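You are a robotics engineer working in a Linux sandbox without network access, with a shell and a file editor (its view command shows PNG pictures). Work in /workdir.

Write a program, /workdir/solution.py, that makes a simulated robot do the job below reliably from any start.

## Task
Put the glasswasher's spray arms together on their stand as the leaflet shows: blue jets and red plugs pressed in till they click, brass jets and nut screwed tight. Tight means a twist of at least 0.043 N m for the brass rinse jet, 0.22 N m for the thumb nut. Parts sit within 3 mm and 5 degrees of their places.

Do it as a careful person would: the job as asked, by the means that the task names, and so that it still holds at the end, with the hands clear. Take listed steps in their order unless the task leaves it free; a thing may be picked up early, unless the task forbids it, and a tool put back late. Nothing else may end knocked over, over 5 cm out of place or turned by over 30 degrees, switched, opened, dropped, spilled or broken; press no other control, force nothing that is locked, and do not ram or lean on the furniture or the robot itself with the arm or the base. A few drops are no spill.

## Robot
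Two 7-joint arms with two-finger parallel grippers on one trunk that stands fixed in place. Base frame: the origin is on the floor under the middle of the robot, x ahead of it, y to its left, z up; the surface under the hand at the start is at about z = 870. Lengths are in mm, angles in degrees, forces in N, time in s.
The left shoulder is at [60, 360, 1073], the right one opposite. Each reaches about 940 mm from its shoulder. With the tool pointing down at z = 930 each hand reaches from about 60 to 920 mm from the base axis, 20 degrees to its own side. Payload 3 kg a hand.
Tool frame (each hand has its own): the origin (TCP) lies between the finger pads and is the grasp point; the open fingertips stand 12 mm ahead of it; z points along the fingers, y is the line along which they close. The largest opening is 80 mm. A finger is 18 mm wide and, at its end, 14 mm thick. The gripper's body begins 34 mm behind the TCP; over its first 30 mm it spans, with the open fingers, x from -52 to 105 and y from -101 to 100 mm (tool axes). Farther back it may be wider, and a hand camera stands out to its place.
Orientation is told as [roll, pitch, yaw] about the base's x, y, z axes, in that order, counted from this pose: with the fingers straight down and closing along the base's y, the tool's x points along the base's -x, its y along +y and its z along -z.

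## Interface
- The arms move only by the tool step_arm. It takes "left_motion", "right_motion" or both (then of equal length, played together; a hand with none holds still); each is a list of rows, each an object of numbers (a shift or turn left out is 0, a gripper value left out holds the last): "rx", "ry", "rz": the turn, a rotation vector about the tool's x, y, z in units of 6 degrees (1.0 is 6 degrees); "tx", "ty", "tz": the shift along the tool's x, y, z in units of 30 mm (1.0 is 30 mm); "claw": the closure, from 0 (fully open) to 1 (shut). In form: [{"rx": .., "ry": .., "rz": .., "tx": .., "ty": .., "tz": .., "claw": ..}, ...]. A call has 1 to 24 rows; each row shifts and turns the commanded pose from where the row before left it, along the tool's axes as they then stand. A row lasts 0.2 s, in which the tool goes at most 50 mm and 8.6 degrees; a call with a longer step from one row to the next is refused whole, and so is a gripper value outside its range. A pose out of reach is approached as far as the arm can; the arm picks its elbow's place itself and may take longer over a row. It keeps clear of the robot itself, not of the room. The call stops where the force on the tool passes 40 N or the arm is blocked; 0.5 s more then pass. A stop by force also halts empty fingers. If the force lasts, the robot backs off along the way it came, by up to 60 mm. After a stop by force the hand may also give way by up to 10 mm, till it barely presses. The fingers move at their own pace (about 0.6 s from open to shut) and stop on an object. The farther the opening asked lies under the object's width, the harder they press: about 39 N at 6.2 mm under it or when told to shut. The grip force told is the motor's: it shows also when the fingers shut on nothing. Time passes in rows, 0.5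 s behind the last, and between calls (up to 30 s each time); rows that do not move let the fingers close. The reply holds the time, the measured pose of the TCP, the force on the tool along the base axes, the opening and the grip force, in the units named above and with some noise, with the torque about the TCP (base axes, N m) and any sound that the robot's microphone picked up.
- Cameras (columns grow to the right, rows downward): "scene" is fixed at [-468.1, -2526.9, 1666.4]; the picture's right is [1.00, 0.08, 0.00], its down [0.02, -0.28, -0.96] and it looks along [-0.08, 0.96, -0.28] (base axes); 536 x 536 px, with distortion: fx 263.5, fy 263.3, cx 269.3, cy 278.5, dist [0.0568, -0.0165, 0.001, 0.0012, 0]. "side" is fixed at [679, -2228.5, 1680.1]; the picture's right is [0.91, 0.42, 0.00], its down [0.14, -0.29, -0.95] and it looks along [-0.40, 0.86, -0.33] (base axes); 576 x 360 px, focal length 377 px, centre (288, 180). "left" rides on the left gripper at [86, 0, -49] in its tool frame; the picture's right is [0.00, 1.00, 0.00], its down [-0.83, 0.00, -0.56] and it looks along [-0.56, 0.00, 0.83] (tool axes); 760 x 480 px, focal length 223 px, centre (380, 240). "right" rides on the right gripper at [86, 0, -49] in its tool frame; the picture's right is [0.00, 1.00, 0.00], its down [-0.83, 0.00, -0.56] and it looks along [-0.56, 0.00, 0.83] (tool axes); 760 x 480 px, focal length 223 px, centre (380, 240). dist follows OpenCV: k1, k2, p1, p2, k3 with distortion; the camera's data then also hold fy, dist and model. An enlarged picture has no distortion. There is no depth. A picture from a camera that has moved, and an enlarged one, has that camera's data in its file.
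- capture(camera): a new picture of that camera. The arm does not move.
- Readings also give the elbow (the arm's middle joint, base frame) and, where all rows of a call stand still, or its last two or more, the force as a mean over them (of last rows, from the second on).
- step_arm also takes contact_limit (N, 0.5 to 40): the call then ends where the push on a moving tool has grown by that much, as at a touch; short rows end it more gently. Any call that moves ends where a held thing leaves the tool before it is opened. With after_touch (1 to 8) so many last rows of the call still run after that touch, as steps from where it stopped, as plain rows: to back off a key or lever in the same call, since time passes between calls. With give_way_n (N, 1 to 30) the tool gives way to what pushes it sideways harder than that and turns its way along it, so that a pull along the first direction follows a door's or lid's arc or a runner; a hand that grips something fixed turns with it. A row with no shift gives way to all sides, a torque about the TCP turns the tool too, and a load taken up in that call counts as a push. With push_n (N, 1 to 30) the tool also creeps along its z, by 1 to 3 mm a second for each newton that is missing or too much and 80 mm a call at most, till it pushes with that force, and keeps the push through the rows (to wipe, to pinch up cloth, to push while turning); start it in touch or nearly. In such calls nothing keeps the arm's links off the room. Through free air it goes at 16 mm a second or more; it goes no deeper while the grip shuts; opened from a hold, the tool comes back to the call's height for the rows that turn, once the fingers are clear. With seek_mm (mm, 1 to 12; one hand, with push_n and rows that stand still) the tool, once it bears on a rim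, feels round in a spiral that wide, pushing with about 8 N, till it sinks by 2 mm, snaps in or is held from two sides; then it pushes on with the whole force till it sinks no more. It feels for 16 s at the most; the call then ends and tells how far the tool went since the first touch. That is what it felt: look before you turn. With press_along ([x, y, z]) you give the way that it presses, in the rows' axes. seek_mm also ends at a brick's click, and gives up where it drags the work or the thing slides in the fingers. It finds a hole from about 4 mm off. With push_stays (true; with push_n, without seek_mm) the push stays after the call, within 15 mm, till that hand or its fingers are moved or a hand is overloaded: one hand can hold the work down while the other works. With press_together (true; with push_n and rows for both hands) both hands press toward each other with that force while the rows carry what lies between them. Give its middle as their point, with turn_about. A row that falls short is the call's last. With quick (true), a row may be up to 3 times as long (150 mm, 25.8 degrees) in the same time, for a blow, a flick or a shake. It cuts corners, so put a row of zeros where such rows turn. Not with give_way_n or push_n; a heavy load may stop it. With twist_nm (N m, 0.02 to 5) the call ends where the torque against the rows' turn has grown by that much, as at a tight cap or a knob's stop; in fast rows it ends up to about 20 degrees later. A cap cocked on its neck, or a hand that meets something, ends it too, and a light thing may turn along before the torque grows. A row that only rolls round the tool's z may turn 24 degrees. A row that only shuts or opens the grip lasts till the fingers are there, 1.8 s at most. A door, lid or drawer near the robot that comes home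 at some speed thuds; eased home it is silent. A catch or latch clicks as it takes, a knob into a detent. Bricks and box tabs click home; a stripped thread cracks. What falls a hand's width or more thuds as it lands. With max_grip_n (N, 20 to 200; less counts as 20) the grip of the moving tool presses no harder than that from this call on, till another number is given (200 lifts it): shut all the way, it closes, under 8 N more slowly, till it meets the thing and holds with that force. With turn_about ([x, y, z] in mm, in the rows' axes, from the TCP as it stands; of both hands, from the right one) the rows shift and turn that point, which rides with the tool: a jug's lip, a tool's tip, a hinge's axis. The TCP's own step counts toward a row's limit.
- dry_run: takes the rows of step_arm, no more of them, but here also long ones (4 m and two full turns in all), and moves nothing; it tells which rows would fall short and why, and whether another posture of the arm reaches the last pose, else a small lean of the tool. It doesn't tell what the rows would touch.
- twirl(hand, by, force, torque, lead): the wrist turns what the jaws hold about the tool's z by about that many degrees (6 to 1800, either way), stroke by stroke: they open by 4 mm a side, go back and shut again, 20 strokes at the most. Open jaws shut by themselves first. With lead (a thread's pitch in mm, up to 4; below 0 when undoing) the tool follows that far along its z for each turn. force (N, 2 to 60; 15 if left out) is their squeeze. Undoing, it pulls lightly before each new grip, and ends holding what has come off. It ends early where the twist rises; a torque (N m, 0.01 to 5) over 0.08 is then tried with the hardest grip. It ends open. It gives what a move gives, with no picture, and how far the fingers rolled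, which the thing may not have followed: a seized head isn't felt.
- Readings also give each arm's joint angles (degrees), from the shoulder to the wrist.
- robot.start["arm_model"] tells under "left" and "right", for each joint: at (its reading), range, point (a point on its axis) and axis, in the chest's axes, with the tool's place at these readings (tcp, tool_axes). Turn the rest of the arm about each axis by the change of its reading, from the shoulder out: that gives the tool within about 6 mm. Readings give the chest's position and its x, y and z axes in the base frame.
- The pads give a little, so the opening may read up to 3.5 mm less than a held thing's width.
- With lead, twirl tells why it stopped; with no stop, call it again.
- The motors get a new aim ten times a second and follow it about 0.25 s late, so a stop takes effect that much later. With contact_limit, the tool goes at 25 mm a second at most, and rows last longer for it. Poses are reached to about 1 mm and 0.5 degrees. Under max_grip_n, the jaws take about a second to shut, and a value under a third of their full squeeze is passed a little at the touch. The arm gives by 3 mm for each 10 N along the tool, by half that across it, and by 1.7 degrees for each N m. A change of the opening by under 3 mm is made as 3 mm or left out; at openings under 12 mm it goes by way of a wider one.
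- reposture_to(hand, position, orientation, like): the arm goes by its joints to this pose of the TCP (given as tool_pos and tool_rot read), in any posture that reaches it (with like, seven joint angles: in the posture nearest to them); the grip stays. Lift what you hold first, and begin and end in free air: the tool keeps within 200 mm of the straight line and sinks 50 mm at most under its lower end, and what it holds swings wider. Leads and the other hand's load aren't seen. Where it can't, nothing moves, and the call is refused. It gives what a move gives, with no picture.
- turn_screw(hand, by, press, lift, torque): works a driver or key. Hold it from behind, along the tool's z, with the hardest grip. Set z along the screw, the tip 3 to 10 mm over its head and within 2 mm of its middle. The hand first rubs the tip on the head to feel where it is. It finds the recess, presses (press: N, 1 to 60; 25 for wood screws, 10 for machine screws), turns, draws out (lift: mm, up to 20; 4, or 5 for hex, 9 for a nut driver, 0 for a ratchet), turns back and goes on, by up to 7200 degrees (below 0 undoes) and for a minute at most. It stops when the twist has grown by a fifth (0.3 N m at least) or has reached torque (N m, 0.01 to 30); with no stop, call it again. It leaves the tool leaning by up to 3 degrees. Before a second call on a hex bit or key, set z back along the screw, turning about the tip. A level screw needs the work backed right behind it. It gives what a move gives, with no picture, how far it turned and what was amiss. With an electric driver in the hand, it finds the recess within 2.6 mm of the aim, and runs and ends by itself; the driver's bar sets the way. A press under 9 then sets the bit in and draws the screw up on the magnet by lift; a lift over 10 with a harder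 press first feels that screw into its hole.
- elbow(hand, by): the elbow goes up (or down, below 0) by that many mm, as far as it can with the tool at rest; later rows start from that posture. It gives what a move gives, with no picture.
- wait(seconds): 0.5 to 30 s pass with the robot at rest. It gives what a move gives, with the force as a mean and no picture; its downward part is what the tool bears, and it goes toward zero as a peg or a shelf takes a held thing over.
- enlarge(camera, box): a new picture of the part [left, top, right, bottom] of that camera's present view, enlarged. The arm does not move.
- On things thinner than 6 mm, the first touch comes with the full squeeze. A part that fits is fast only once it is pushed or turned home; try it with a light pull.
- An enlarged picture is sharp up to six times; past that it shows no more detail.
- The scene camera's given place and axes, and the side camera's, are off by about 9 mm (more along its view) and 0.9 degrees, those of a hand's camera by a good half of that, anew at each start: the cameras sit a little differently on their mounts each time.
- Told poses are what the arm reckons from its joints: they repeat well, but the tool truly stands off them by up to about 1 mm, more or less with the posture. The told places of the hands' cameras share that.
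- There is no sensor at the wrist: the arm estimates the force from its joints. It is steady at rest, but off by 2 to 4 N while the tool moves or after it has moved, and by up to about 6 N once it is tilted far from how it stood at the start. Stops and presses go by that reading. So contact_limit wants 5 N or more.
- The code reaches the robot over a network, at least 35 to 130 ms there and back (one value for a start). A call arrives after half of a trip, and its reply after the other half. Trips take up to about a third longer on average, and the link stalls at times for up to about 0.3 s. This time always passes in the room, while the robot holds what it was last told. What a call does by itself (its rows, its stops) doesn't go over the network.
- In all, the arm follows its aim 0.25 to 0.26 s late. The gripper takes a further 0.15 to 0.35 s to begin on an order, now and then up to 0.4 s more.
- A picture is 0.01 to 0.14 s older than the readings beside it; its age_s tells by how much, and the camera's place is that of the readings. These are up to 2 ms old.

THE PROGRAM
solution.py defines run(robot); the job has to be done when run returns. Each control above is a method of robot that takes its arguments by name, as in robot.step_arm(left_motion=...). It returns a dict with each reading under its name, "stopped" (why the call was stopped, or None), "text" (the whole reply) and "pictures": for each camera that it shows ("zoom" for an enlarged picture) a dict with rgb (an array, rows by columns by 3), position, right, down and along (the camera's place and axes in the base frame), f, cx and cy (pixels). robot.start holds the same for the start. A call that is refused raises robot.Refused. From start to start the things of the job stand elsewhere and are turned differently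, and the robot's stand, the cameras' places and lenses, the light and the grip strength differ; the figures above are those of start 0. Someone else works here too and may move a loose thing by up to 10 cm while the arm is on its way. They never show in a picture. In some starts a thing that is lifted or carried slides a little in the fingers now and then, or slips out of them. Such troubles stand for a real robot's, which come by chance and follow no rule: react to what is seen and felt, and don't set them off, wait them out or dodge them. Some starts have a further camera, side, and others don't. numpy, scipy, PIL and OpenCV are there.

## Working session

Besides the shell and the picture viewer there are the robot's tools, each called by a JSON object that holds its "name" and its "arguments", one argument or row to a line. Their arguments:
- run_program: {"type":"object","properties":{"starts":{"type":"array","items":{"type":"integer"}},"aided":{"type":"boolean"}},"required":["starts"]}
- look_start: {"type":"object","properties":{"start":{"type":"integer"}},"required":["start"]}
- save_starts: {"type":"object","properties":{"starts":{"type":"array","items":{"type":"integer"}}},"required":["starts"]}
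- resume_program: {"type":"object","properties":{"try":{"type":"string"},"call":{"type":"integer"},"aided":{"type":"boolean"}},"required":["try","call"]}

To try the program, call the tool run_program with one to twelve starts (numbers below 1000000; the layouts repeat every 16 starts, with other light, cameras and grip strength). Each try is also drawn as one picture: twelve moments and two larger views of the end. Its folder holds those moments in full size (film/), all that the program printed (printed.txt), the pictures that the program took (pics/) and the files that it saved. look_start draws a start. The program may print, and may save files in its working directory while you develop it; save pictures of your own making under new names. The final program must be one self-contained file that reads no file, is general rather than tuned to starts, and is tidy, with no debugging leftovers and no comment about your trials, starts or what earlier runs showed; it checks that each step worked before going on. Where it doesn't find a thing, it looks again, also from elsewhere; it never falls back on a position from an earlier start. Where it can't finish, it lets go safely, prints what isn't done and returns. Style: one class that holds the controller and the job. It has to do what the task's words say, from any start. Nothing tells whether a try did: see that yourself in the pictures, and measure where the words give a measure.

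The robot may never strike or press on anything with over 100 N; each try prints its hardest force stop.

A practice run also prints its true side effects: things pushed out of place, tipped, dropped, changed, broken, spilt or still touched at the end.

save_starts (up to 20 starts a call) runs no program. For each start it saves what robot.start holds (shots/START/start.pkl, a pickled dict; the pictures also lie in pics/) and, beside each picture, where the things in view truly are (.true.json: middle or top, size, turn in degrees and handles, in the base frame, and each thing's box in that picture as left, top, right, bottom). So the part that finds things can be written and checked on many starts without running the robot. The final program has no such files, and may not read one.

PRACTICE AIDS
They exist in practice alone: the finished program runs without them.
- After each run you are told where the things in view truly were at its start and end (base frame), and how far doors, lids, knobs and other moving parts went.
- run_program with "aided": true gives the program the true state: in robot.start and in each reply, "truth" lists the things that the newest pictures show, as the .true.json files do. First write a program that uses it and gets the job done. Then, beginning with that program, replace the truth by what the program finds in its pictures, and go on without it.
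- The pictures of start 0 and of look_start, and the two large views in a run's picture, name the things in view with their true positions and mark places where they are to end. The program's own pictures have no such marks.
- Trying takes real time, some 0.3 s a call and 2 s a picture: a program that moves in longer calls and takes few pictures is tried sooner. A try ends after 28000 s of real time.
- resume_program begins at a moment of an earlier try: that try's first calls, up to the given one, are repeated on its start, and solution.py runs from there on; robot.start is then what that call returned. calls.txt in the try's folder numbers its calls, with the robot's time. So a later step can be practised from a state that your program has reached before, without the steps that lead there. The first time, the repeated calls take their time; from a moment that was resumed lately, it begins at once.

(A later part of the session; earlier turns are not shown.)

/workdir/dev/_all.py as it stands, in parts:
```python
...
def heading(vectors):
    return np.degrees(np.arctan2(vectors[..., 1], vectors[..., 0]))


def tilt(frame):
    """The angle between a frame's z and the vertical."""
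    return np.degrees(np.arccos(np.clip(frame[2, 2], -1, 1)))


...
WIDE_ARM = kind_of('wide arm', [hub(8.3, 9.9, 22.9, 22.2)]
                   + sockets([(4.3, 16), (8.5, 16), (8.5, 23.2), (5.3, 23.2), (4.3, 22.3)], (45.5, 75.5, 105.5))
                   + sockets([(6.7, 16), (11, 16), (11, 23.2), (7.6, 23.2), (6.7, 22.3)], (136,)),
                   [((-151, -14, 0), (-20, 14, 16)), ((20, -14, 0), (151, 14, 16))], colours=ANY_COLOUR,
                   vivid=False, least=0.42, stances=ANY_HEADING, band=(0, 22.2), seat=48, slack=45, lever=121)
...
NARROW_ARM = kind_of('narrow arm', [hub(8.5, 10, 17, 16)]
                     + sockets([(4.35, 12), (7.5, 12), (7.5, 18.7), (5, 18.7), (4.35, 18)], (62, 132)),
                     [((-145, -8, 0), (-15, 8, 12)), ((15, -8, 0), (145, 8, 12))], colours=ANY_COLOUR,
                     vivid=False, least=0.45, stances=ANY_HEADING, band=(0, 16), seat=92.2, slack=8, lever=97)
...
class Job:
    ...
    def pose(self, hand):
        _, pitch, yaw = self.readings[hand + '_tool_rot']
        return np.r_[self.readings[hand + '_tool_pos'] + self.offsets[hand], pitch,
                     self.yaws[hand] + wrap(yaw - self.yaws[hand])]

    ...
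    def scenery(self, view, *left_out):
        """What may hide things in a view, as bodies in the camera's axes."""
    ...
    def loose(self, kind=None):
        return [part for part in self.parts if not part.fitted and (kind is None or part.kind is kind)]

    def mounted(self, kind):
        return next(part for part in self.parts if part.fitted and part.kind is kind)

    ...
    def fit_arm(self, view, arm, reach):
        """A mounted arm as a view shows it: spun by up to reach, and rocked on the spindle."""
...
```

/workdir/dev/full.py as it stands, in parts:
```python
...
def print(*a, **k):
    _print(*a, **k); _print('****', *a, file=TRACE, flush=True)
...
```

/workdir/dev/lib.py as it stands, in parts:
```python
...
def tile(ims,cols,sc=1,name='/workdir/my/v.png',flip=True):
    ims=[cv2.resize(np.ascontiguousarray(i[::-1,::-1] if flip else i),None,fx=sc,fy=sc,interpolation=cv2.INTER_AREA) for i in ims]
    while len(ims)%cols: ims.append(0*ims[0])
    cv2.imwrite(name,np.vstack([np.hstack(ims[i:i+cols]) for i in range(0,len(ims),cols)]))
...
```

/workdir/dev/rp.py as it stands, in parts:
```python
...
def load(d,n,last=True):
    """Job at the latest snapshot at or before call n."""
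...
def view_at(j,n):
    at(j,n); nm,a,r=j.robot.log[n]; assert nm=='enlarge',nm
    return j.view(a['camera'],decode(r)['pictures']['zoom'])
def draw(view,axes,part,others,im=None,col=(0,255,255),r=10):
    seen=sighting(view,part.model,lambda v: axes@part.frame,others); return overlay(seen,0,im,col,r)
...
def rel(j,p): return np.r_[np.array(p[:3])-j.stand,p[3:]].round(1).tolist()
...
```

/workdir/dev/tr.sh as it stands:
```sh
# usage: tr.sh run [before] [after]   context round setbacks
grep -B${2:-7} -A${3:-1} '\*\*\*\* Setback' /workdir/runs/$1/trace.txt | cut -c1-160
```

```bash
cd /workdir; tail -62 runs/029_start39/trace.txt | cut -c1-170; echo; for s in 32 33 34 35 36 37 38; do echo == $s; tail -12 runs/029_start$s/trace.txt | grep -E 'inspect|TURN' | cut -c1-150; done
```

```text
[649 1401s] PICK thumb nut [72.5, -347.5, 12.2] t1 h-97 s0.60 right [72.5, -347.5, 15.5, 0.0, 4.8] o44 c0
[653 1406s]   seen thumb nut [71.5, -347.2, 12.1] t0 h-43 s0.66
[655 1412s]   lower 0.7 [0.8, 0.7] [-0.1, 0.0, 1.8] 
[657 1415s]   got [71.9, -346.5, 41.6, -0.2, 9.7] w33.7 True
[657 1415s] IN 0 [0.6, 0.5, 134.7, -0.4, 40.1] lack0.0
[660 1418s]   seat [0.6, -0.7, 112.4] t0.1 h0.0 s0.60
[661 1418s]   held [0.9, 0.0, 15.7] p-0.4 y-0.0 -> [0.7, 0.0, 15.6] p-0.5 y-0.2 s0.79
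[663 1422s]   lower 0.9 [0.1, 0.3] [-2.4, 1.1, 1.1] 
[669 1427s]   seat [0.6, -0.3, 112.4] t0.0 h0.0 s0.48
[669 1427s]   gap 7.53 t0.6 s0.66
[671 1431s]   lower 0.2 [0.5, -0.3] [-0.2, -0.5, 0.5] 
[672 1497s]   twirl 1020.0 7 None 
[673 1562s]   twirl 900.0 6 None 
[674 1599s]   twirl 235.0 4 the twist at the wrist rose to the torque asked for 
[675 1612s]   twirl 1.0 2 the twist at the wrist rose to the torque asked for 
[675 1612s]   screw right True
[679 1615s]   seat [0.7, -0.4, 112.4] t0.1 h-0.0 s0.55
[679 1615s]   gap -0.31 t1.2 s0.70
[682 1618s]   inspect [0. 0. 0.] ['87.1/0.5', '77.5/0.2'] s0.67
[682 1618s] TURN narrow arm right [21.0, 94.7, 106.7, 0.0, 77.5] -> [97.0, -2.5, 106.7, -0.0, -1.5]
[687 1627s]   lower -0.3 [0.0, 0.6] [-0.9, 0.4, 1.2] 
[694 1639s]   inspect [0. 0. 0.] ['86.9/1.0', '0.1/0.4'] s0.71
[694 1639s] TURN wide arm left [6.5, 120.8, 66.5, 0.0, -93.1] -> [0.0, 121.0, 66.5, 0.0, -90.0]
[701 1652s]   lower -0.2 [-0.5, -0.4] [0.5, -1.1, -0.2] 
[710 1664s]   inspect [0. 0. 0.] ['90.0/0.4', '2.8/0.4'] s0.71
[710 1664s] TURN narrow arm right [96.9, 4.7, 106.7, 0.0, 2.8] -> [97.0, 0.0, 106.7, -0.0, 0.0]
[715 1672s]   lower 0.1 [0.0, -0.4] [-1.4, 1.3, 0.0] 
[722 1678s]   inspect [0. 0. 0.] ['90.0/0.8', '1.7/0.3'] s0.70
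[722 1678s] TURN narrow arm right [97.0, 2.8, 106.7, 0.0, 1.7] -> [97.0, 0.0, 106.7, -0.0, -0.0]
[727 1686s]   lower 0.1 [-0.0, 0.1] [-0.8, -0.1, 0.2] 
[734 1692s]   inspect [0. 0. 0.] ['90.0/0.5', '1.7/0.2'] s0.69
[734 1692s] TURN narrow arm right [97.0, 2.9, 106.7, 0.0, 1.7] -> [97.0, 0.0, 106.7, -0.0, -0.0]
[739 1700s]   lower -0.7 [0.1, 0.1] [-1.1, 0.5, 0.0] 
[746 1706s]   inspect [0. 0. 0.] ['90.0/0.4', '1.6/0.4'] s0.69
[746 1706s] TURN narrow arm right [97.0, 2.8, 106.7, 0.0, 1.6] -> [97.0, -0.0, 106.7, -0.0, -0.0]
[751 1714s]   lower -0.0 [0.6, 0.3] [-0.2, -0.9, 0.7] 
[758 1721s]   inspect [0. 0. 0.] ['90.0/0.5', '1.5/0.3'] s0.72
[758 1721s] TURN narrow arm right [97.0, 2.6, 106.7, 0.0, 1.5] -> [97.0, 0.0, 106.7, -0.0, -0.0]
[763 1728s]   lower -0.7 [-0.0, 0.0] [-0.5, 0.4, 1.1] 
[770 1735s]   inspect [0. 0. 0.] ['90.1/0.5', '1.6/0.3'] s0.71
[770 1735s] TURN narrow arm right [97.0, 2.7, 106.7, 0.0, 1.6] -> [97.0, 0.0, 106.7, -0.0, -0.0]
[775 1742s]   lower -0.1 [-0.2, 0.6] [-0.4, -0.3, 1.2] 
[782 1749s]   inspect [0. 0. 0.] ['90.0/0.5', '1.6/0.5'] s0.70
[782 1749s] TURN narrow arm right [97.0, 2.7, 106.7, 0.0, 1.6] -> [97.0, 0.0, 106.7, -0.0, -0.0]
[787 1756s]   lower -0.3 [-0.3, 0.1] [0.2, 0.1, 0.6] 
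[794 1763s]   inspect [0. 0. 0.] ['90.0/0.4', '1.6/0.5'] s0.69
[794 1763s] TURN narrow arm right [97.0, 2.7, 106.7, 0.0, 1.6] -> [97.0, 0.0, 106.7, -0.0, -0.0]
[799 1770s]   lower 0.1 [-0.0, 0.0] [-1.6, 0.5, 0.8] 
[806 1778s]   inspect [0. 0. 0.] ['90.0/0.5', '1.6/0.4'] s0.72
[806 1778s] TURN narrow arm right [97.0, 2.7, 106.7, 0.0, 1.6] -> [97.0, -0.0, 106.7, -0.0, -0.0]
[811 1785s]   lower -0.2 [0.2, -0.1] [-0.8, -0.2, 0.5] 
[818 1792s]   inspect [0. 0. 0.] ['90.0/0.5', '1.7/0.5'] s0.70
[818 1792s] TURN narrow arm right [97.0, 2.8, 106.7, 0.0, 1.7] -> [97.0, 0.0, 106.7, -0.0, 0.0]
[823 1799s]   lower -0.2 [0.4, 0.2] [-0.8, -1.0, 0.0] 
**** Setback: the arms do not stay as they are turned.
[830 1806s]   inspect [0. 0. 0.] ['90.0/0.6', '1.7/0.3'] s0.69
[833 1808s]   inspect [0. 0. 0.] ['90.0/0.5', '1.7/0.5'] s0.71
[833 1808s] TURN narrow arm right [-97.0, -2.9, 106.7, 0.0, 1.7] -> [-97.0, 0.0, 106.7, -0.0, 0.0]
[838 1816s]   lower -0.5 [-0.8, 0.2] [-1.4, 0.3, 1.2] 
[845 1822s]   inspect [0. 0. 0.] ['90.0/0.5', '0.6/0.4'] s0.71
**** The spray arms are assembled.
**** time 1826.5 real 4323 calls 847

== 32
[706 1700s]   inspect [0. 0. 0.] ['88.6/0.3', '89.0/0.3'] s0.62
[706 1700s] TURN narrow arm left [1.6, 97.0, 106.7, 0.0, -91.0] -> [-97.0, 1.2, 106.7, 0.0, -0.7]
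[718 1723s]   inspect [0. 0. 0.] ['88.8/0.3', '177.7/0.4'] s0.66
[718 1723s] TURN wide arm right [-2.6, -121.0, 66.5, 0.0, 88.8] -> [0.0, -121.0, 66.5, 0.0, 90.0]
[734 1749s]   inspect [0. 0. 0.] ['89.6/0.3', '178.3/0.5'] s0.66
[734 1749s] TURN narrow arm left [-97.0, 2.9, 106.7, 0.0, -1.7] -> [-97.0, 0.0, 106.7, 0.0, -0.0]
[746 1764s]   inspect [0. 0. 0.] ['89.6/0.3', '179.2/0.7'] s0.67
== 33
[680 1670s]   inspect [0. 0. 0.] ['88.1/0.4', '91.9/0.1'] s0.61
[680 1670s] TURN narrow arm right [3.2, -96.9, 106.7, 0.0, 91.9] -> [-97.0, 1.6, 106.7, -0.0, -1.0]
[692 1693s]   inspect [0. 0. 0.] ['88.0/0.7', '0.6/0.2'] s0.64
[692 1693s] TURN wide arm left [4.1, 120.9, 66.5, 0.0, -92.0] -> [0.0, 121.0, 66.5, 0.0, -90.0]
[708 1720s]   inspect [0. 0. 0.] ['90.4/0.8', '2.7/0.3'] s0.60
[708 1720s] TURN narrow arm right [96.9, 4.6, 106.7, 0.0, 2.7] -> [97.0, 0.0, 106.7, -0.0, 0.0]
[720 1734s]   inspect [0. 0. 0.] ['90.3/0.7', '0.7/0.2'] s0.62
== 34
[760 1863s]   inspect [0. 0. 0.] ['92.8/0.5', '71.7/0.3'] s0.64
[760 1863s] TURN narrow arm right [-30.4, -92.1, 106.7, 0.0, 71.7] -> [-97.0, -2.4, 106.7, -0.0, 1.4]
[772 1884s]   inspect [0. 0. 0.] ['92.7/0.6', '3.1/0.3'] s0.65
[772 1884s] TURN wide arm left [-5.7, 120.9, 66.5, 0.0, -87.3] -> [0.0, 121.0, 66.5, -0.0, -90.0]
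[788 1909s]   inspect [0. 0. 0.] ['90.8/0.6', '1.1/0.2'] s0.64
== 35
[788 1947s]   inspect [0. 0. 0.] ['90.9/0.6', '85.5/0.3'] s0.65
[788 1947s] TURN narrow arm right [-7.6, -96.7, 106.7, 0.0, 85.5] -> [-97.0, 0.0, 106.7, -0.0, 0.0]
[800 1969s]   inspect [0. 0. 0.] ['90.7/0.8', '1.2/0.5'] s0.65
[800 1969s] TURN narrow arm right [-97.0, -2.1, 106.7, 0.0, 1.2] -> [-97.0, 0.0, 106.7, -0.0, 0.0]
[812 1984s]   inspect [0. 0. 0.] ['90.7/0.7', '0.9/0.0'] s0.65
== 36
[711 1671s]   inspect [0. 0. 0.] ['89.8/0.4', '90.9/0.7'] s0.71
[711 1671s] TURN narrow arm right [1.4, -97.0, 106.7, 0.0, 90.9] -> [-97.0, 0.0, 106.7, -0.0, -0.0]
[723 1693s]   inspect [0. 0. 0.] ['89.6/0.6', '0.9/0.4'] s0.72
== 37
[677 1705s]   inspect [0. 0. 0.] ['90.5/0.4', '87.9/0.1'] s0.68
[677 1705s] TURN narrow arm left [3.5, 96.9, 106.7, 0.0, -92.1] -> [-97.0, 0.0, 106.7, 0.0, 0.0]
[689 1727s]   inspect [0. 0. 0.] ['90.8/0.7', '179.1/0.3'] s0.68
== 38
[679 1620s]   inspect [0. 0. 0.] ['89.9/0.4', '88.6/0.5'] s0.66
[679 1620s] TURN narrow arm left [-2.4, -97.0, 106.7, 0.0, -91.4] -> [97.0, -0.0, 106.7, 0.0, -0.0]
[691 1643s]   inspect [0. 0. 0.] ['90.0/0.6', '178.7/0.1'] s0.68
[691 1643s] TURN narrow arm left [97.0, -2.2, 106.7, 0.0, -1.3] -> [97.0, -0.0, 106.7, 0.0, -0.0]
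[703 1658s]   inspect [0. 0. 0.] ['90.1/0.5', '178.9/0.1'] s0.70
```

View /workdir/runs/029_start35/film.png

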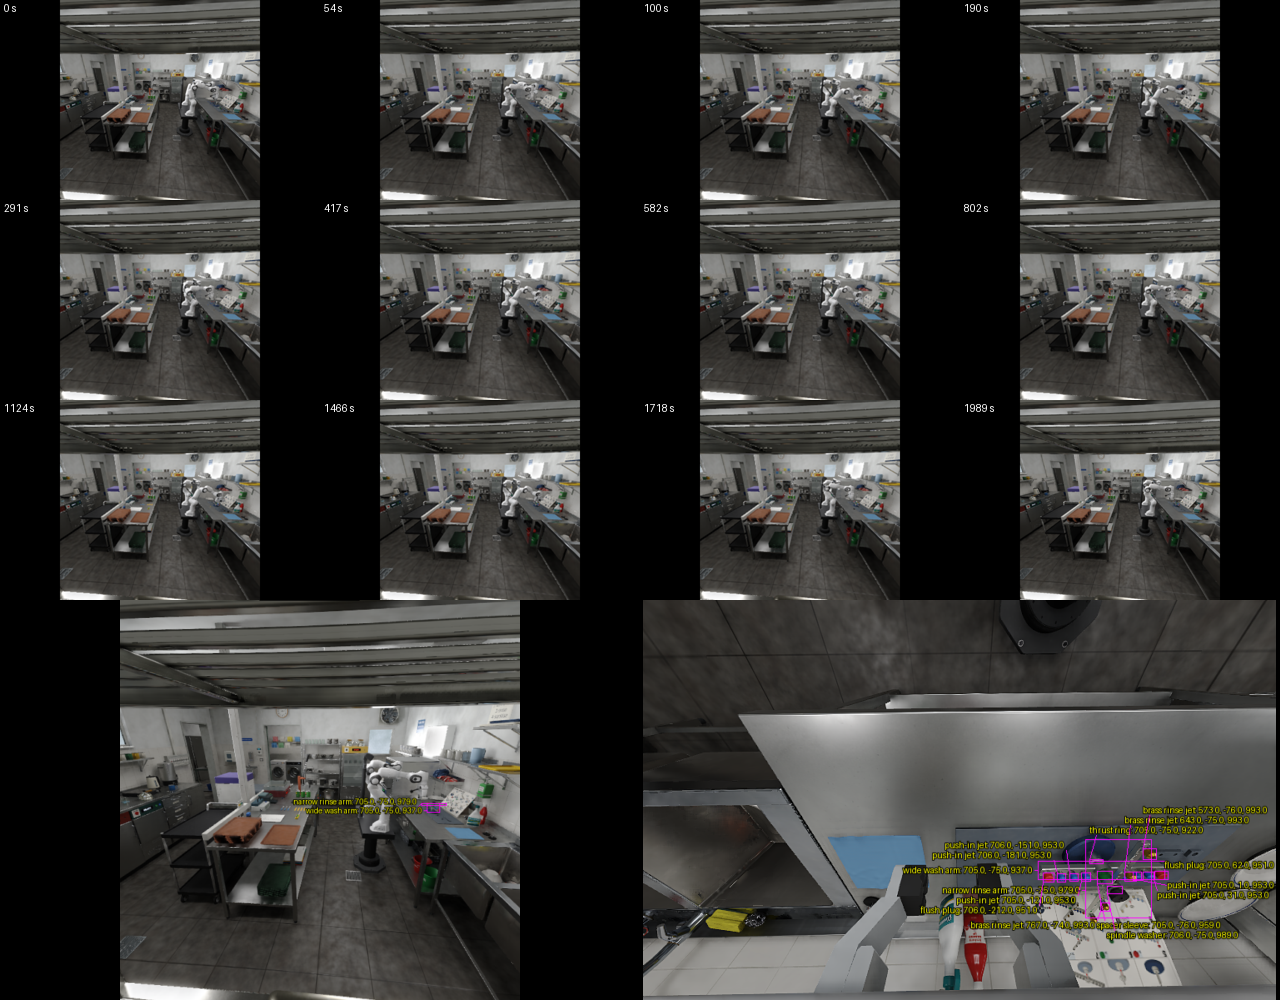

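```bash
cd /workdir && for s in 32 33 36 38; do echo == $s; sh dev/tr.sh 029_start$s 6 3; done; echo == 39; sh dev/tr.sh 029_start39 9 5 | head -16
```

```text
== 32
[64 150s] DOWN
[65 150s]   held [1.7, -0.0, 11.8] p-55.0 y0.1 -> [4.2, -0.2, 13.3] p-52.9 y1.0 s0.54
[70 163s]   lower 0.6 [-0.6, -0.2] [0.3, 1.2, -1.4] 
[72 166s] in the way ['brass jet [224.5, -218.3, -0.4] t90 h-34 s0.82']
[72 166s] PICK brass jet [224.5, -218.3, -0.4] t90 h-34 s0.82 right [220.7, -217.5, 10.8, 35.0, 175.8] o29 c34
[77 188s]   seen brass jet [223.7, -218.1, -0.4] t90 h-35 s0.90
**** Setback: the brass jet lies otherwise than it seemed.
[83 202s]   inspect [0. 0. 0.] [] s0.63
[83 202s] in the way ['brass jet [223.7, -218.1, -0.4] t90 h-35 s0.90']
[83 202s] PICK wide arm [141.3, 231.4, 11.1] t0 h99 s0.57 left [141.3, 231.4, 17.9, -20.0, -61.5] o56 c4
--
[508 980s] IN 132 [-4.4, 140.0, 126.5, -49.5, -59.1] lack0.0
[511 984s]   seat [-0.2, 132.0, 110.9] t0.1 h89.7 s0.71
[513 986s]   held [4.1, 0.0, 15.2] p-49.5 y-0.0 -> [3.6, 0.0, 15.1] p-49.6 y0.1 s0.60
[514 986s]   glance h89.64 t0.3 s0.53
[516 990s]   lower 0.1 [-0.4, 0.7] [-2.5, 0.6, -1.3] 
[517 990s]   glance h88.31 t1.1 s0.52
**** Setback: the narrow arm spun away under the brass jet.
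[521 995s]   inspect [0. 0. 0.] ['88.7/0.3', '88.4/0.2'] s0.63
[521 995s] IN 132 [3.3, 141.6, 126.3, -49.6, -89.1] lack0.0
[524 1000s]   seat [3.1, 132.1, 111.1] t0.1 h88.5 s0.67
== 33
[549 1206s]   lower -0.3 [0.7, 0.3] [-0.1, 0.9, -0.6] 
[551 1208s]   got [83.4, -140.4, 41.0, 5.1, 29.1] w17.0 False
[551 1208s] DOWN
[554 1208s]   held [-4.0, -0.0, 7.9] p95.1 y0.4 -> [5.0, -0.2, 4.5] p65.8 y2.9 s0.55
[558 1218s]   lower 1.7 [0.1, 0.0] [-0.3, 0.2, 2.9] 
[560 1220s] PICK brass jet [-162.7, 65.5, -0.5] t90 h-63 s0.93 left [-159.8, 59.8, 7.3, 50.0, -62.9] o25 c8
**** Setback: the brass jet is not where it was.
[572 1244s]   inspect [0. 0. 0.] ['88.2/0.3', '92.8/0.2'] s0.62
[596 1292s] SURVEY [655.2 -75.2 878. ] missing []
[596 1292s] PICK brass jet [-170.8, 78.5, -0.3] t90 h-80 s0.74 left [-169.7, 72.1, 7.6, 45.0, -79.6] o25 c10
== 36
[392 715s]   seen red plug [10.0, 300.3, 13.6] t0 h40 s0.86
[394 720s]   lower -0.6 [0.4, -0.4] [0.6, 0.5, 0.6] 
[396 722s]   got [10.2, 299.9, 46.4, -0.1, -25.1] w20.8 True
[396 722s] IN 136 [1.4, 135.0, 84.6, -0.1, -40.1] lack0.8
[399 725s]   seat [1.1, 137.8, 71.1] t0.3 h89.5 s0.71
[400 725s]   held [0.8, -0.0, 12.2] p-0.1 y0.0 -> [1.2, 0.0, 12.0] p-0.7 y0.2 s0.75
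**** Setback: the red plug has shifted between the fingers.
[405 733s]   inspect [0. 0. 0.] ['89.8/0.4'] s0.65
[405 733s] IN 136 [0.7, 135.0, 85.7, -0.7, -70.1] lack1.1
[410 742s]   seat [1.3, 137.1, 70.7] t0.4 h89.5 s0.65
--
[533 1002s] IN 132 [-4.3, 131.4, 125.2, -39.8, -0.0] lack0.0
[536 1007s]   seat [3.6, 131.2, 111.7] t0.2 h88.6 s0.72
[538 1008s]   held [1.3, 0.0, 13.7] p-39.8 y-0.0 -> [1.9, -0.0, 13.7] p-40.7 y-0.1 s0.63
[539 1008s]   glance h88.26 t0.2 s0.48
[541 1012s]   lower 0.3 [-0.7, 0.7] [-0.5, -1.3, 0.6] 
[542 1012s]   glance h89.63 t0.7 s0.47
**** Setback: the narrow arm spun away under the brass jet.
[546 1016s]   inspect [0. 0. 0.] ['90.1/0.6', '89.9/0.3'] s0.67
[546 1016s] IN 132 [-2.7, 124.9, 125.9, -40.7, 70.0] lack0.0
[549 1020s]   seat [0.0, 132.2, 110.8] t0.7 h89.8 s0.64
== 38
[487 970s]   twirl 184.0 4 the twist at the wrist rose to the torque asked for 
[488 982s]   twirl 2.0 2 the twist at the wrist rose to the torque asked for 
[488 982s]   screw left True
[492 984s]   seat [3.9, 131.2, 112.0] t0.3 h88.2 s0.70
[492 984s]   gap -0.30 t0.5 s0.79
[492 984s] PICK brass jet [-160.2, -71.3, -0.5] t90 h-15 s0.94 right [-153.9, -73.0, 7.8, 35.0, -15.1] o25 c15
**** Setback: the brass jet is not where it was.
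[503 1005s]   inspect [0. 0. 0.] ['90.3/0.3', '88.0/0.2'] s0.69
[511 1013s] SURVEY [605.3 124.6 877.7] missing []
[511 1013s] PICK brass jet [-109.7, -103.8, -0.3] t90 h-42 s0.55 right [-113.8, -100.1, 9.3, 5.0, -42.0] o19 c21
--
[551 1088s]   lower -0.2 [0.0, 0.8] [0.0, 0.9, 0.1] 
[552 1150s]   twirl 1020.0 7 None 
[553 1172s]   twirl 42.0 2 the twist at the wrist rose to the torque asked for 
[554 1184s]   twirl 2.0 2 the twist at the wrist rose to the torque asked for 
[554 1184s]   screw right True
[558 1188s]   seat [-2.9, -131.2, 118.6] t3.5 h89.0 s0.57
**** Setback: the brass jet does not show in its place.
[563 1196s]   inspect [0. 0. 0.] ['90.2/0.5', '88.7/0.2'] s0.67
[569 1205s]   seat [-3.1, -132.4, 111.1] t0.1 h88.9 s0.67
[569 1205s]   gap -0.07 t0.4 s0.81
== 39
[445 718s]   glance h90.12 t1.0 s0.52
[451 723s]   seat [1.5, -62.6, 110.9] t0.2 h90.6 s0.61
[451 723s]   gap 3.84 t0.7 s0.80
[453 727s]   lower -0.2 [-0.2, 0.8] [-0.5, -0.7, 0.7] 
[454 795s]   twirl 830.0 10 None 
[455 829s]   twirl 242.0 4 the twist at the wrist rose to the torque asked for 
[456 841s]   twirl 2.0 2 the twist at the wrist rose to the torque asked for 
[456 841s]   screw right True
[460 845s]   seat [1.3, -61.9, 112.1] t1.3 h91.5 s0.42
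**** Setback: the brass jet does not show in its place.
[463 847s]   inspect [0. 0. 0.] ['87.4/0.6', '87.4/0.4'] s0.70
[467 852s]   seat [-3.2, -62.1, 111.0] t0.3 h87.3 s0.46
[467 852s]   gap 0.01 t0.5 s0.80
[467 852s] PICK brass jet [214.7, -177.7, -0.4] t90 h179 s0.83 right [214.2, -177.7, 9.3, -15.0, -1.4] o25 c15
[471 860s]   seen brass jet [214.4, -177.9, -0.4] t90 h179 s0.92
--
```

```bash
cd /workdir && for s in 34 35; do echo == $s; sh dev/tr.sh 029_start$s 9 5; done
```

```text
== 34
[46 100s]   got [3.8, -125.0, 39.9, 0.2, 25.7] w36.0 True
[46 100s] IN 0 [0.2, 0.2, 96.5, 0.5, 40.1] lack51.5
[49 103s]   seat [-0.1, 0.1, 40.0] t0.1 h-0.0 s0.62
[50 103s]   held [0.2, -0.0, 5.9] p0.5 y0.0 -> [-0.5, -0.0, 6.0] p-0.2 y0.0 s0.55
[52 107s]   lower -0.9 [-0.6, 0.1] [0.1, 0.7, 1.7] 
[55 110s]   seat [-0.1, -0.1, 40.0] t0.1 h-0.0 s0.58
[55 110s]   gap 0.05 t0.7 s0.79
[55 110s] in the way ['blue jet [41.3, 125.0, 7.6] t90 h-166 s0.80']
[55 110s] PICK blue jet [41.3, 125.0, 7.6] t90 h-166 s0.80 left [42.5, 125.3, 15.5, 0.0, 14.1] o25 c14
**** Setback: the blue jet is not where it was.
[66 140s]   inspect [0. 0. 0.] [] s0.64
[74 148s] SURVEY [655.3 -25.4 878.1] missing []
[74 148s] in the way []
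[74 148s] PICK wide arm [135.6, 180.0, 11.2] t0 h90 s0.61 left [135.6, 180.0, 15.5, 0.0, -70.0] o56 c3
[78 193s]   seen wide arm [135.1, 180.5, 11.7] t0 h90 s0.68
[80 197s]   lower -0.5 [0.1, -0.2] [-1.1, -0.1, 2.4] 
[82 200s]   got [135.2, 180.6, 39.7, 0.3, -69.9] w46.3 True
[82 200s] IN 0 [0.0, -0.1, 96.4, 0.3, -69.9] lack34.8
[84 202s]   !! step_arm None stopped in row 7 (left hand): the held thing left the tool; the commanded pose is now the measured one
**** Setback: the left hand did not get through: stopped in row 7 (left hand): the held thing left the tool; the commanded pose is now the measured one.
[89 211s]   inspect [0. 0. 0.] [] s0.67
[97 218s] SURVEY [655.3 -25.4 878.1] missing []
[97 218s] in the way []
[97 218s] PICK wide arm [105.9, 99.9, 11.3] t0 h93 s0.44 left [105.9, 99.9, 15.5, 0.0, -96.8] o56 c4
[101 264s]   seen wide arm [104.3, 96.9, 11.3] t0 h94 s0.35
--
[342 647s]   gap -0.16 t0.9 s0.71
[342 647s] PICK blue jet [43.0, 222.5, 7.7] t90 h33 s0.86 left [42.0, 221.8, 13.7, 5.0, 3.5] o29 c22
[349 660s]   seen blue jet [43.5, 222.4, 7.5] t90 h34 s0.83
[351 666s]   lower 0.7 [0.2, 0.3] [0.1, -0.7, 2.1] 
[353 668s]   got [39.3, 221.7, 39.9, 5.0, 3.8] w17.5 False
[353 668s] DOWN
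[356 668s]   held [0.3, -0.1, 6.9] p-85.0 y1.4 -> [13.8, -0.0, -2.7] p-107.8 y6.9 s0.38
[360 677s]   lower -0.1 [0.5, 0.2] [0.5, 0.5, 1.2] 
[362 679s] PICK blue jet [-164.4, 65.0, -0.5] t90 h-83 s0.83 left [-163.5, 57.3, 7.3, 50.0, -83.1] o25 c13
**** Setback: the blue jet is not where it was.
[371 695s]   inspect [0. 0. 0.] ['93.0/0.6'] s0.63
[395 774s] SURVEY [655.3 -25.4 878.1] missing []
[395 774s] PICK blue jet [-163.1, 47.7, -0.5] t90 h-60 s0.78 left [-159.2, 41.1, 7.3, 50.0, -59.6] o25 c12
[399 796s]   seen blue jet [-163.1, 48.2, -0.4] t90 h-58 s0.83
[401 802s]   lower -0.3 [0.4, -0.5] [0.0, 0.4, 7.5] 
--
[680 1463s]   lower 0.9 [0.1, 0.0] [-0.3, 1.7, 0.5] 
[681 1463s]   glance h91.88 t1.1 s0.30
[687 1469s]   seat [-1.7, 61.9, 110.9] t0.3 h91.8 s0.71
[687 1469s]   gap 3.81 t0.5 s0.78
[689 1473s]   lower 0.4 [0.1, -0.2] [0.8, 0.8, 1.2] 
[690 1536s]   twirl 1020.0 7 None 
[691 1574s]   twirl 172.0 3 the grip shut on nothing 
[691 1574s]   screw right False
[695 1577s]   seat [1.1, 61.4, 111.2] t0.6 h88.7 s0.34
**** Setback: the brass jet does not show in its place.
[698 1580s]   inspect [0. 0. 0.] ['93.1/0.6', '73.6/0.4'] s0.64
[702 1585s]   seat [17.5, 59.2, 111.0] t0.1 h73.5 s0.49
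[702 1585s]   gap 0.15 t1.2 s0.72
[704 1588s]   lower 0.3 [-0.4, 0.3] [-0.1, 1.9, -0.2] 
[705 1601s]   twirl 2.0 2 the twist at the wrist rose to the torque asked for 
== 35
[390 730s]   seat [-2.0, 136.2, 71.3] t0.2 h90.7 s0.73
[390 730s]   gap 1.14 t0.3 s0.84
[394 737s]   press left True
[398 740s]   seat [-2.0, 135.9, 71.4] t0.0 h90.8 s0.73
[398 740s]   gap -0.19 t0.3 s0.82
[398 740s] PICK red plug [10.5, 299.9, 13.5] t0 h30 s0.70 left [10.5, 299.9, 24.8, 35.0, -67.4] o31 c12
[402 746s]   seen red plug [10.2, 300.1, 13.5] t0 h-22 s0.79
[404 752s]   lower 0.1 [0.5, -0.1] [-0.1, -1.1, -1.8] 
[406 754s]   !! step_arm None stopped in row 3 (left hand): the held thing left the tool; the commanded pose is now the measured one
**** Setback: the left hand was stopped: stopped in row 3 (left hand): the held thing left the tool; the commanded pose is now the measured one.
[411 764s]   inspect [0. 0. 0.] ['91.4/0.6'] s0.64
[419 772s] SURVEY [704.9 -75.1 877.7] missing []
[419 772s] PICK red plug [10.7, 300.4, 13.5] t0 h-2 s0.69 left [10.7, 300.4, 24.8, 35.0, 39.9] o31 c12
[423 799s]   seen red plug [9.9, 300.6, 13.5] t0 h27 s0.82
[425 804s]   lower 0.0 [0.3, 0.4] [-0.9, -0.6, 0.3] 
--
[643 1401s]   seat [0.5, -61.8, 110.7] t0.1 h90.4 s0.58
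[643 1401s]   gap 3.70 t1.0 s0.73
[645 1405s]   lower 0.7 [-0.2, -0.1] [0.7, -1.0, -0.3] 
[646 1466s]   twirl 1010.0 7 None 
[647 1490s]   twirl 136.0 3 the twist at the wrist rose to the torque asked for 
[648 1502s]   twirl 2.0 2 the twist at the wrist rose to the torque asked for 
[648 1502s]   screw right True
[652 1505s]   seat [-5.7, -61.9, 109.2] t1.5 h85.4 s0.44
[652 1505s]   gap 2.21 t0.3 s0.76
**** Setback: the brass jet is not home.
[655 1508s]   inspect [0. 0. 0.] ['91.1/0.6', '85.9/0.2'] s0.65
[659 1512s]   seat [-4.7, -62.2, 110.8] t0.3 h85.9 s0.67
[659 1512s]   gap -0.09 t0.2 s0.82
[661 1516s]   lower 0.0 [0.2, 0.6] [-3.4, -1.2, 1.0] 
[662 1528s]   twirl 2.0 2 the twist at the wrist rose to the torque asked for 
--
[684 1566s]   seat [0.1, -0.3, 109.4] t0.1 h0.0 s0.43
[684 1566s]   gap 0.19 t0.2 s0.44
[684 1566s] PICK thumb nut [88.5, -363.7, 12.7] t19 h-132 s0.25 right [89.1, -363.0, 16.2, -5.0, 47.7] o44 c1
[688 1573s]   seen thumb nut [91.0, -370.8, 8.1] t39 h-88 s0.53
[692 1582s]   lower -0.0 [-0.2, -0.4] [-0.2, -0.3, -0.4] 
[694 1584s]   got [89.1, -371.5, 39.4, -4.9, 51.7] w35.0 False
[694 1584s] DOWN
[697 1584s]   held [-6.9, 0.1, 17.2] p27.5 y-0.7 -> [-13.3, 0.9, 18.1] p47.5 y-0.9 s0.46
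[699 1590s]   !! step_arm thud stopped in row 17 (right hand): the held thing left the tool; the commanded pose is now the measured one
**** Setback: the right hand did not get through: stopped in row 17 (right hand): the held thing left the tool; the commanded pose is now the measured one.
[702 1594s]   inspect [0. 0. 0.] ['91.1/0.7', '85.6/0.1'] s0.63
[708 1597s] SURVEY [704.9 -75.1 877.7] missing []
[708 1597s] PICK thumb nut [42.5, -397.9, 9.2] t90 h-51 s0.42 right [41.5, -396.7, 7.5, 0.0, -50.9] o44 c14
[712 1624s]   seen thumb nut [42.5, -398.4, 9.2] t90 h128 s0.51
[714 1632s]   lower 1.0 [0.4, 0.3] [-0.2, -1.1, 0.7] 
[716 1635s]   got [43.8, -399.5, 33.5, -0.1, -51.7] w33.4 True
[716 1635s] DOWN
[717 1635s]   held [-10.5, 0.0, -0.8] p89.9 y-0.0 -> [-10.2, -0.0, 2.3] p73.3 y0.9 s0.57
[723 1648s]   lower 1.9 [-0.4, 0.6] [-0.2, -0.7, 1.8] 
[725 1651s] PICK thumb nut [-153.5, -213.3, 8.6] t90 h-16 s0.51 right [-154.9, -212.9, 10.1, 45.0, -15.9] o44 c5
**** Setback: the thumb nut is not where it was.
[733 1667s]   inspect [0. 0. 0.] ['91.0/0.8', '85.6/0.5'] s0.64
[755 1721s] SURVEY [704.9 -75.1 877.7] missing []
[755 1721s] PICK thumb nut [-131.8, -219.9, 4.8] t4 h-39 s0.56 right [-131.9, -219.8, 7.5, 0.0, -35.0] o44 c1
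[759 1735s]   seen thumb nut [-131.9, -220.1, 4.3] t1 h122 s0.56
[761 1741s]   lower -0.3 [-0.3, -0.4] [1.0, -3.2, -1.7] 
```

```bash
cd /workdir && export OMP_NUM_THREADS=1 && grep -A14 'PICK wide arm \[105' runs/029_start34/trace.txt | cut -c1-150; cat > /tmp/t.py <<'EOF'
exec(open('/workdir/dev/rp.py').read())
j=load('029_start34',97); arm=j.loose(WIDE_ARM)[0]
ims=[]
for n in range(92,102):
    if j.robot.log[n][0]=='enlarge':
        v=view_at(j,n); print(n,j.robot.log[n][1])
        ims.append(draw(v,v.room,arm,j.scenery(v,arm),r=8))
tile(ims[-6:],2,0.85)
EOF
python /tmp/t.py
```

```text
[97 218s] PICK wide arm [105.9, 99.9, 11.3] t0 h93 s0.44 left [105.9, 99.9, 15.5, 0.0, -96.8] o56 c4
[101 264s]   seen wide arm [104.3, 96.9, 11.3] t0 h94 s0.35
[103 268s]   lower 0.2 [0.3, 0.1] [-0.3, -0.1, 2.6] 
[105 271s]   got [104.4, 97.5, 40.4, 0.3, -95.8] w46.6 True
[105 271s] IN 0 [0.1, 0.5, 96.4, 0.3, -100.0] lack35.0
[108 274s]   seat [0.1, -0.2, 48.0] t0.0 h0.0 s0.66
[110 274s]   held [-0.6, 0.0, 14.4] p0.3 y-0.0 -> [4.3, -0.5, 7.9] p0.7 y3.6 s0.60
[112 278s]   lower -0.1 [-0.8, 0.5] [-1.4, 0.8, 1.6] 
[115 281s]   seat [0.0, -0.0, 48.2] t0.0 h-0.0 s0.51
[115 281s]   gap 0.22 t0.3 s0.69
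[115 281s] PICK blue jet [-80.1, 181.3, 7.7] t90 h149 s0.70 right [-86.8, 185.3, 14.9, 55.0, 149.5] o25 c12
[122 299s]   seen blue jet [-79.7, 181.1, 7.7] t90 h148 s0.79
[124 305s]   lower -0.1 [-0.4, 1.0] [0.0, 2.2, -1.2] 
[126 307s]   got [-86.2, 185.6, 39.4, 55.0, 148.1] w14.4 True
[126 307s] IN -45.5 [8.2, -50.5, 86.3, -35.0, 130.0] lack1.0
94 {'camera': 'left', 'box': [83, 0, 420, 213]}
95 {'camera': 'left', 'box': [353, 0, 693, 215]}
96 {'camera': 'left', 'box': [204, 186, 393, 305]}
97 {'camera': 'left', 'box': [374, 187, 563, 307]}
101 {'camera': 'left', 'box': [67, 91, 677, 476]}
```

View /workdir/my/v.png

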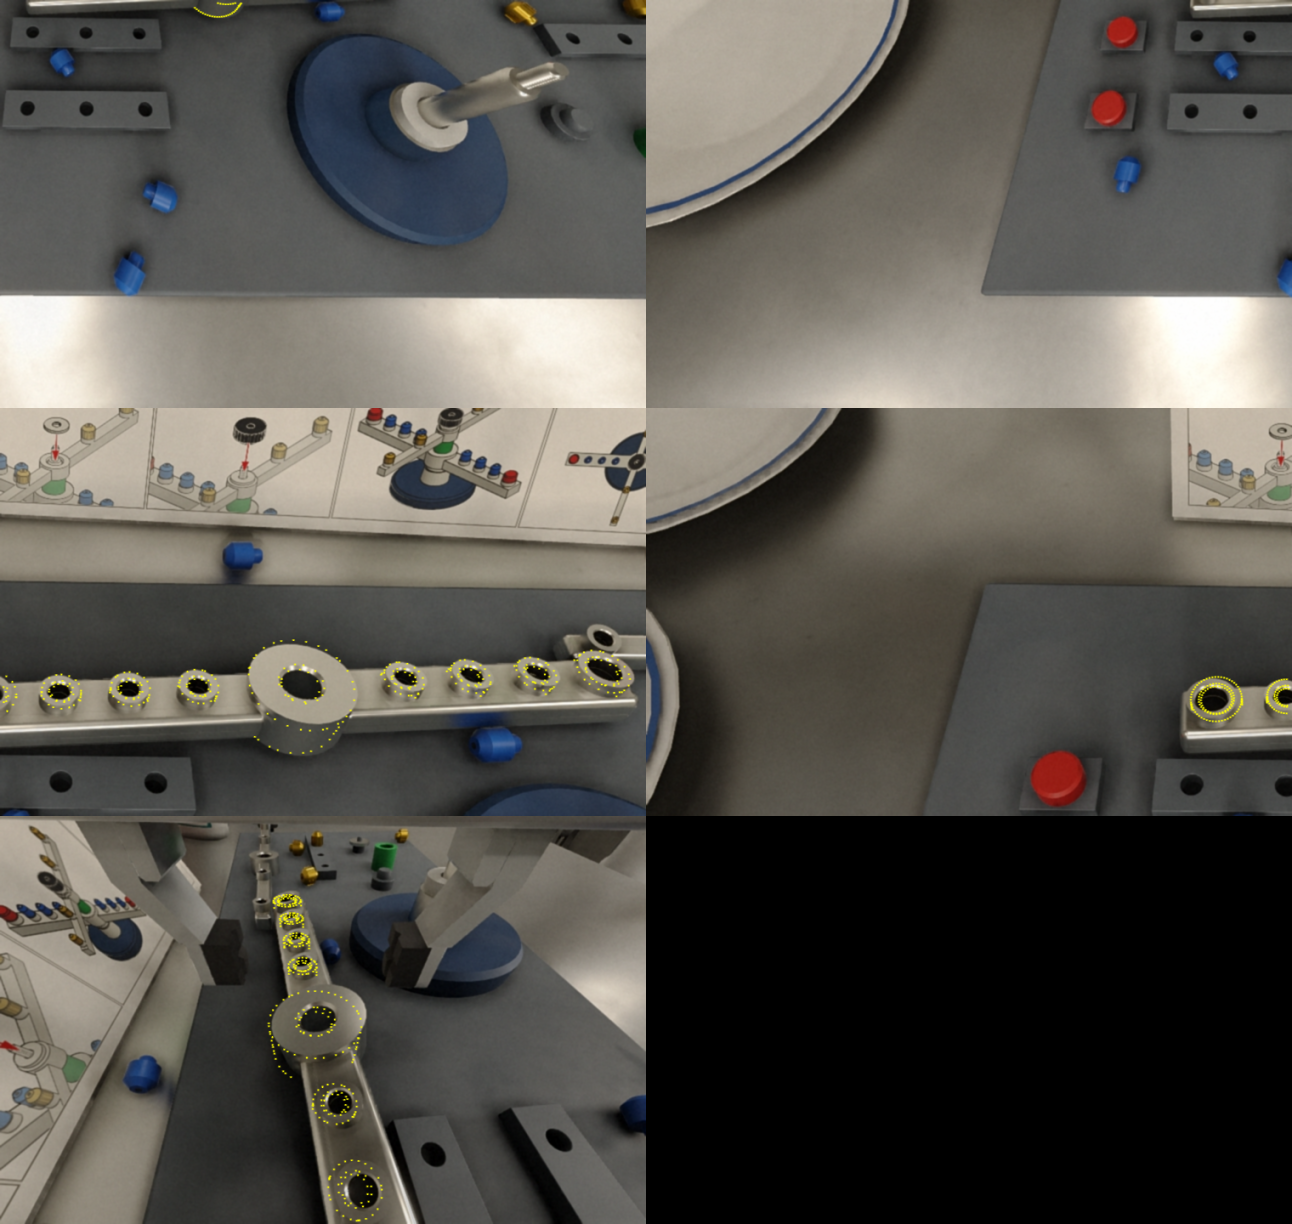

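```bash
cd /workdir && export OMP_NUM_THREADS=1 && cat > /tmp/t.py <<'EOF'
exec(open('/workdir/dev/rp.py').read())
ims=[]
for run,n in (('029_start38',558),('029_start39',460),('029_start35',652),('029_start34',695)):
    j=load(run,n-1); arm=j.mounted(NARROW_ARM); v=view_at(j,n)
    h0=heading(arm.frame[:3,0]); row=[]
    for reach in (8,25):
        f=j.fit_arm(v,arm,reach); row.append(f'{heading(f.frame[:3,0]):.1f} t{tilt(f.frame):.1f} s{f.score:.2f}')
        if reach==8: ims.append(draw(v,v.room,f,j.scenery(v,arm),r=9))
    print(run,n,'prior',round(h0,1),row,j.pending.socket,rel(j,j.pose(j.pending.hand)))
tile(ims,2,0.85)
EOF
python /tmp/t.py
```

```text
029_start38 558 prior 88.3 ['89.0 t1.7 s0.52', '88.8 t0.1 s0.52'] -132 [-2.8, -131.8, 152.3, -0.1, 50.0]
029_start39 460 prior 90.3 ['87.3 t0.2 s0.55', '87.3 t0.2 s0.55'] -62 [1.0, -62.8, 153.2, 0.2, 29.9]
029_start35 652 prior 89.6 ['85.8 t0.2 s0.52', '85.8 t0.2 s0.51'] -62 [-324.9, 505.6, 288.1, -0.3, -0.2]
029_start34 695 prior 92.0 ['91.2 t0.6 s0.25', '76.8 t1.9 s0.41'] 62 [-1.4, 61.6, 151.7, -0.1, 49.9]
```

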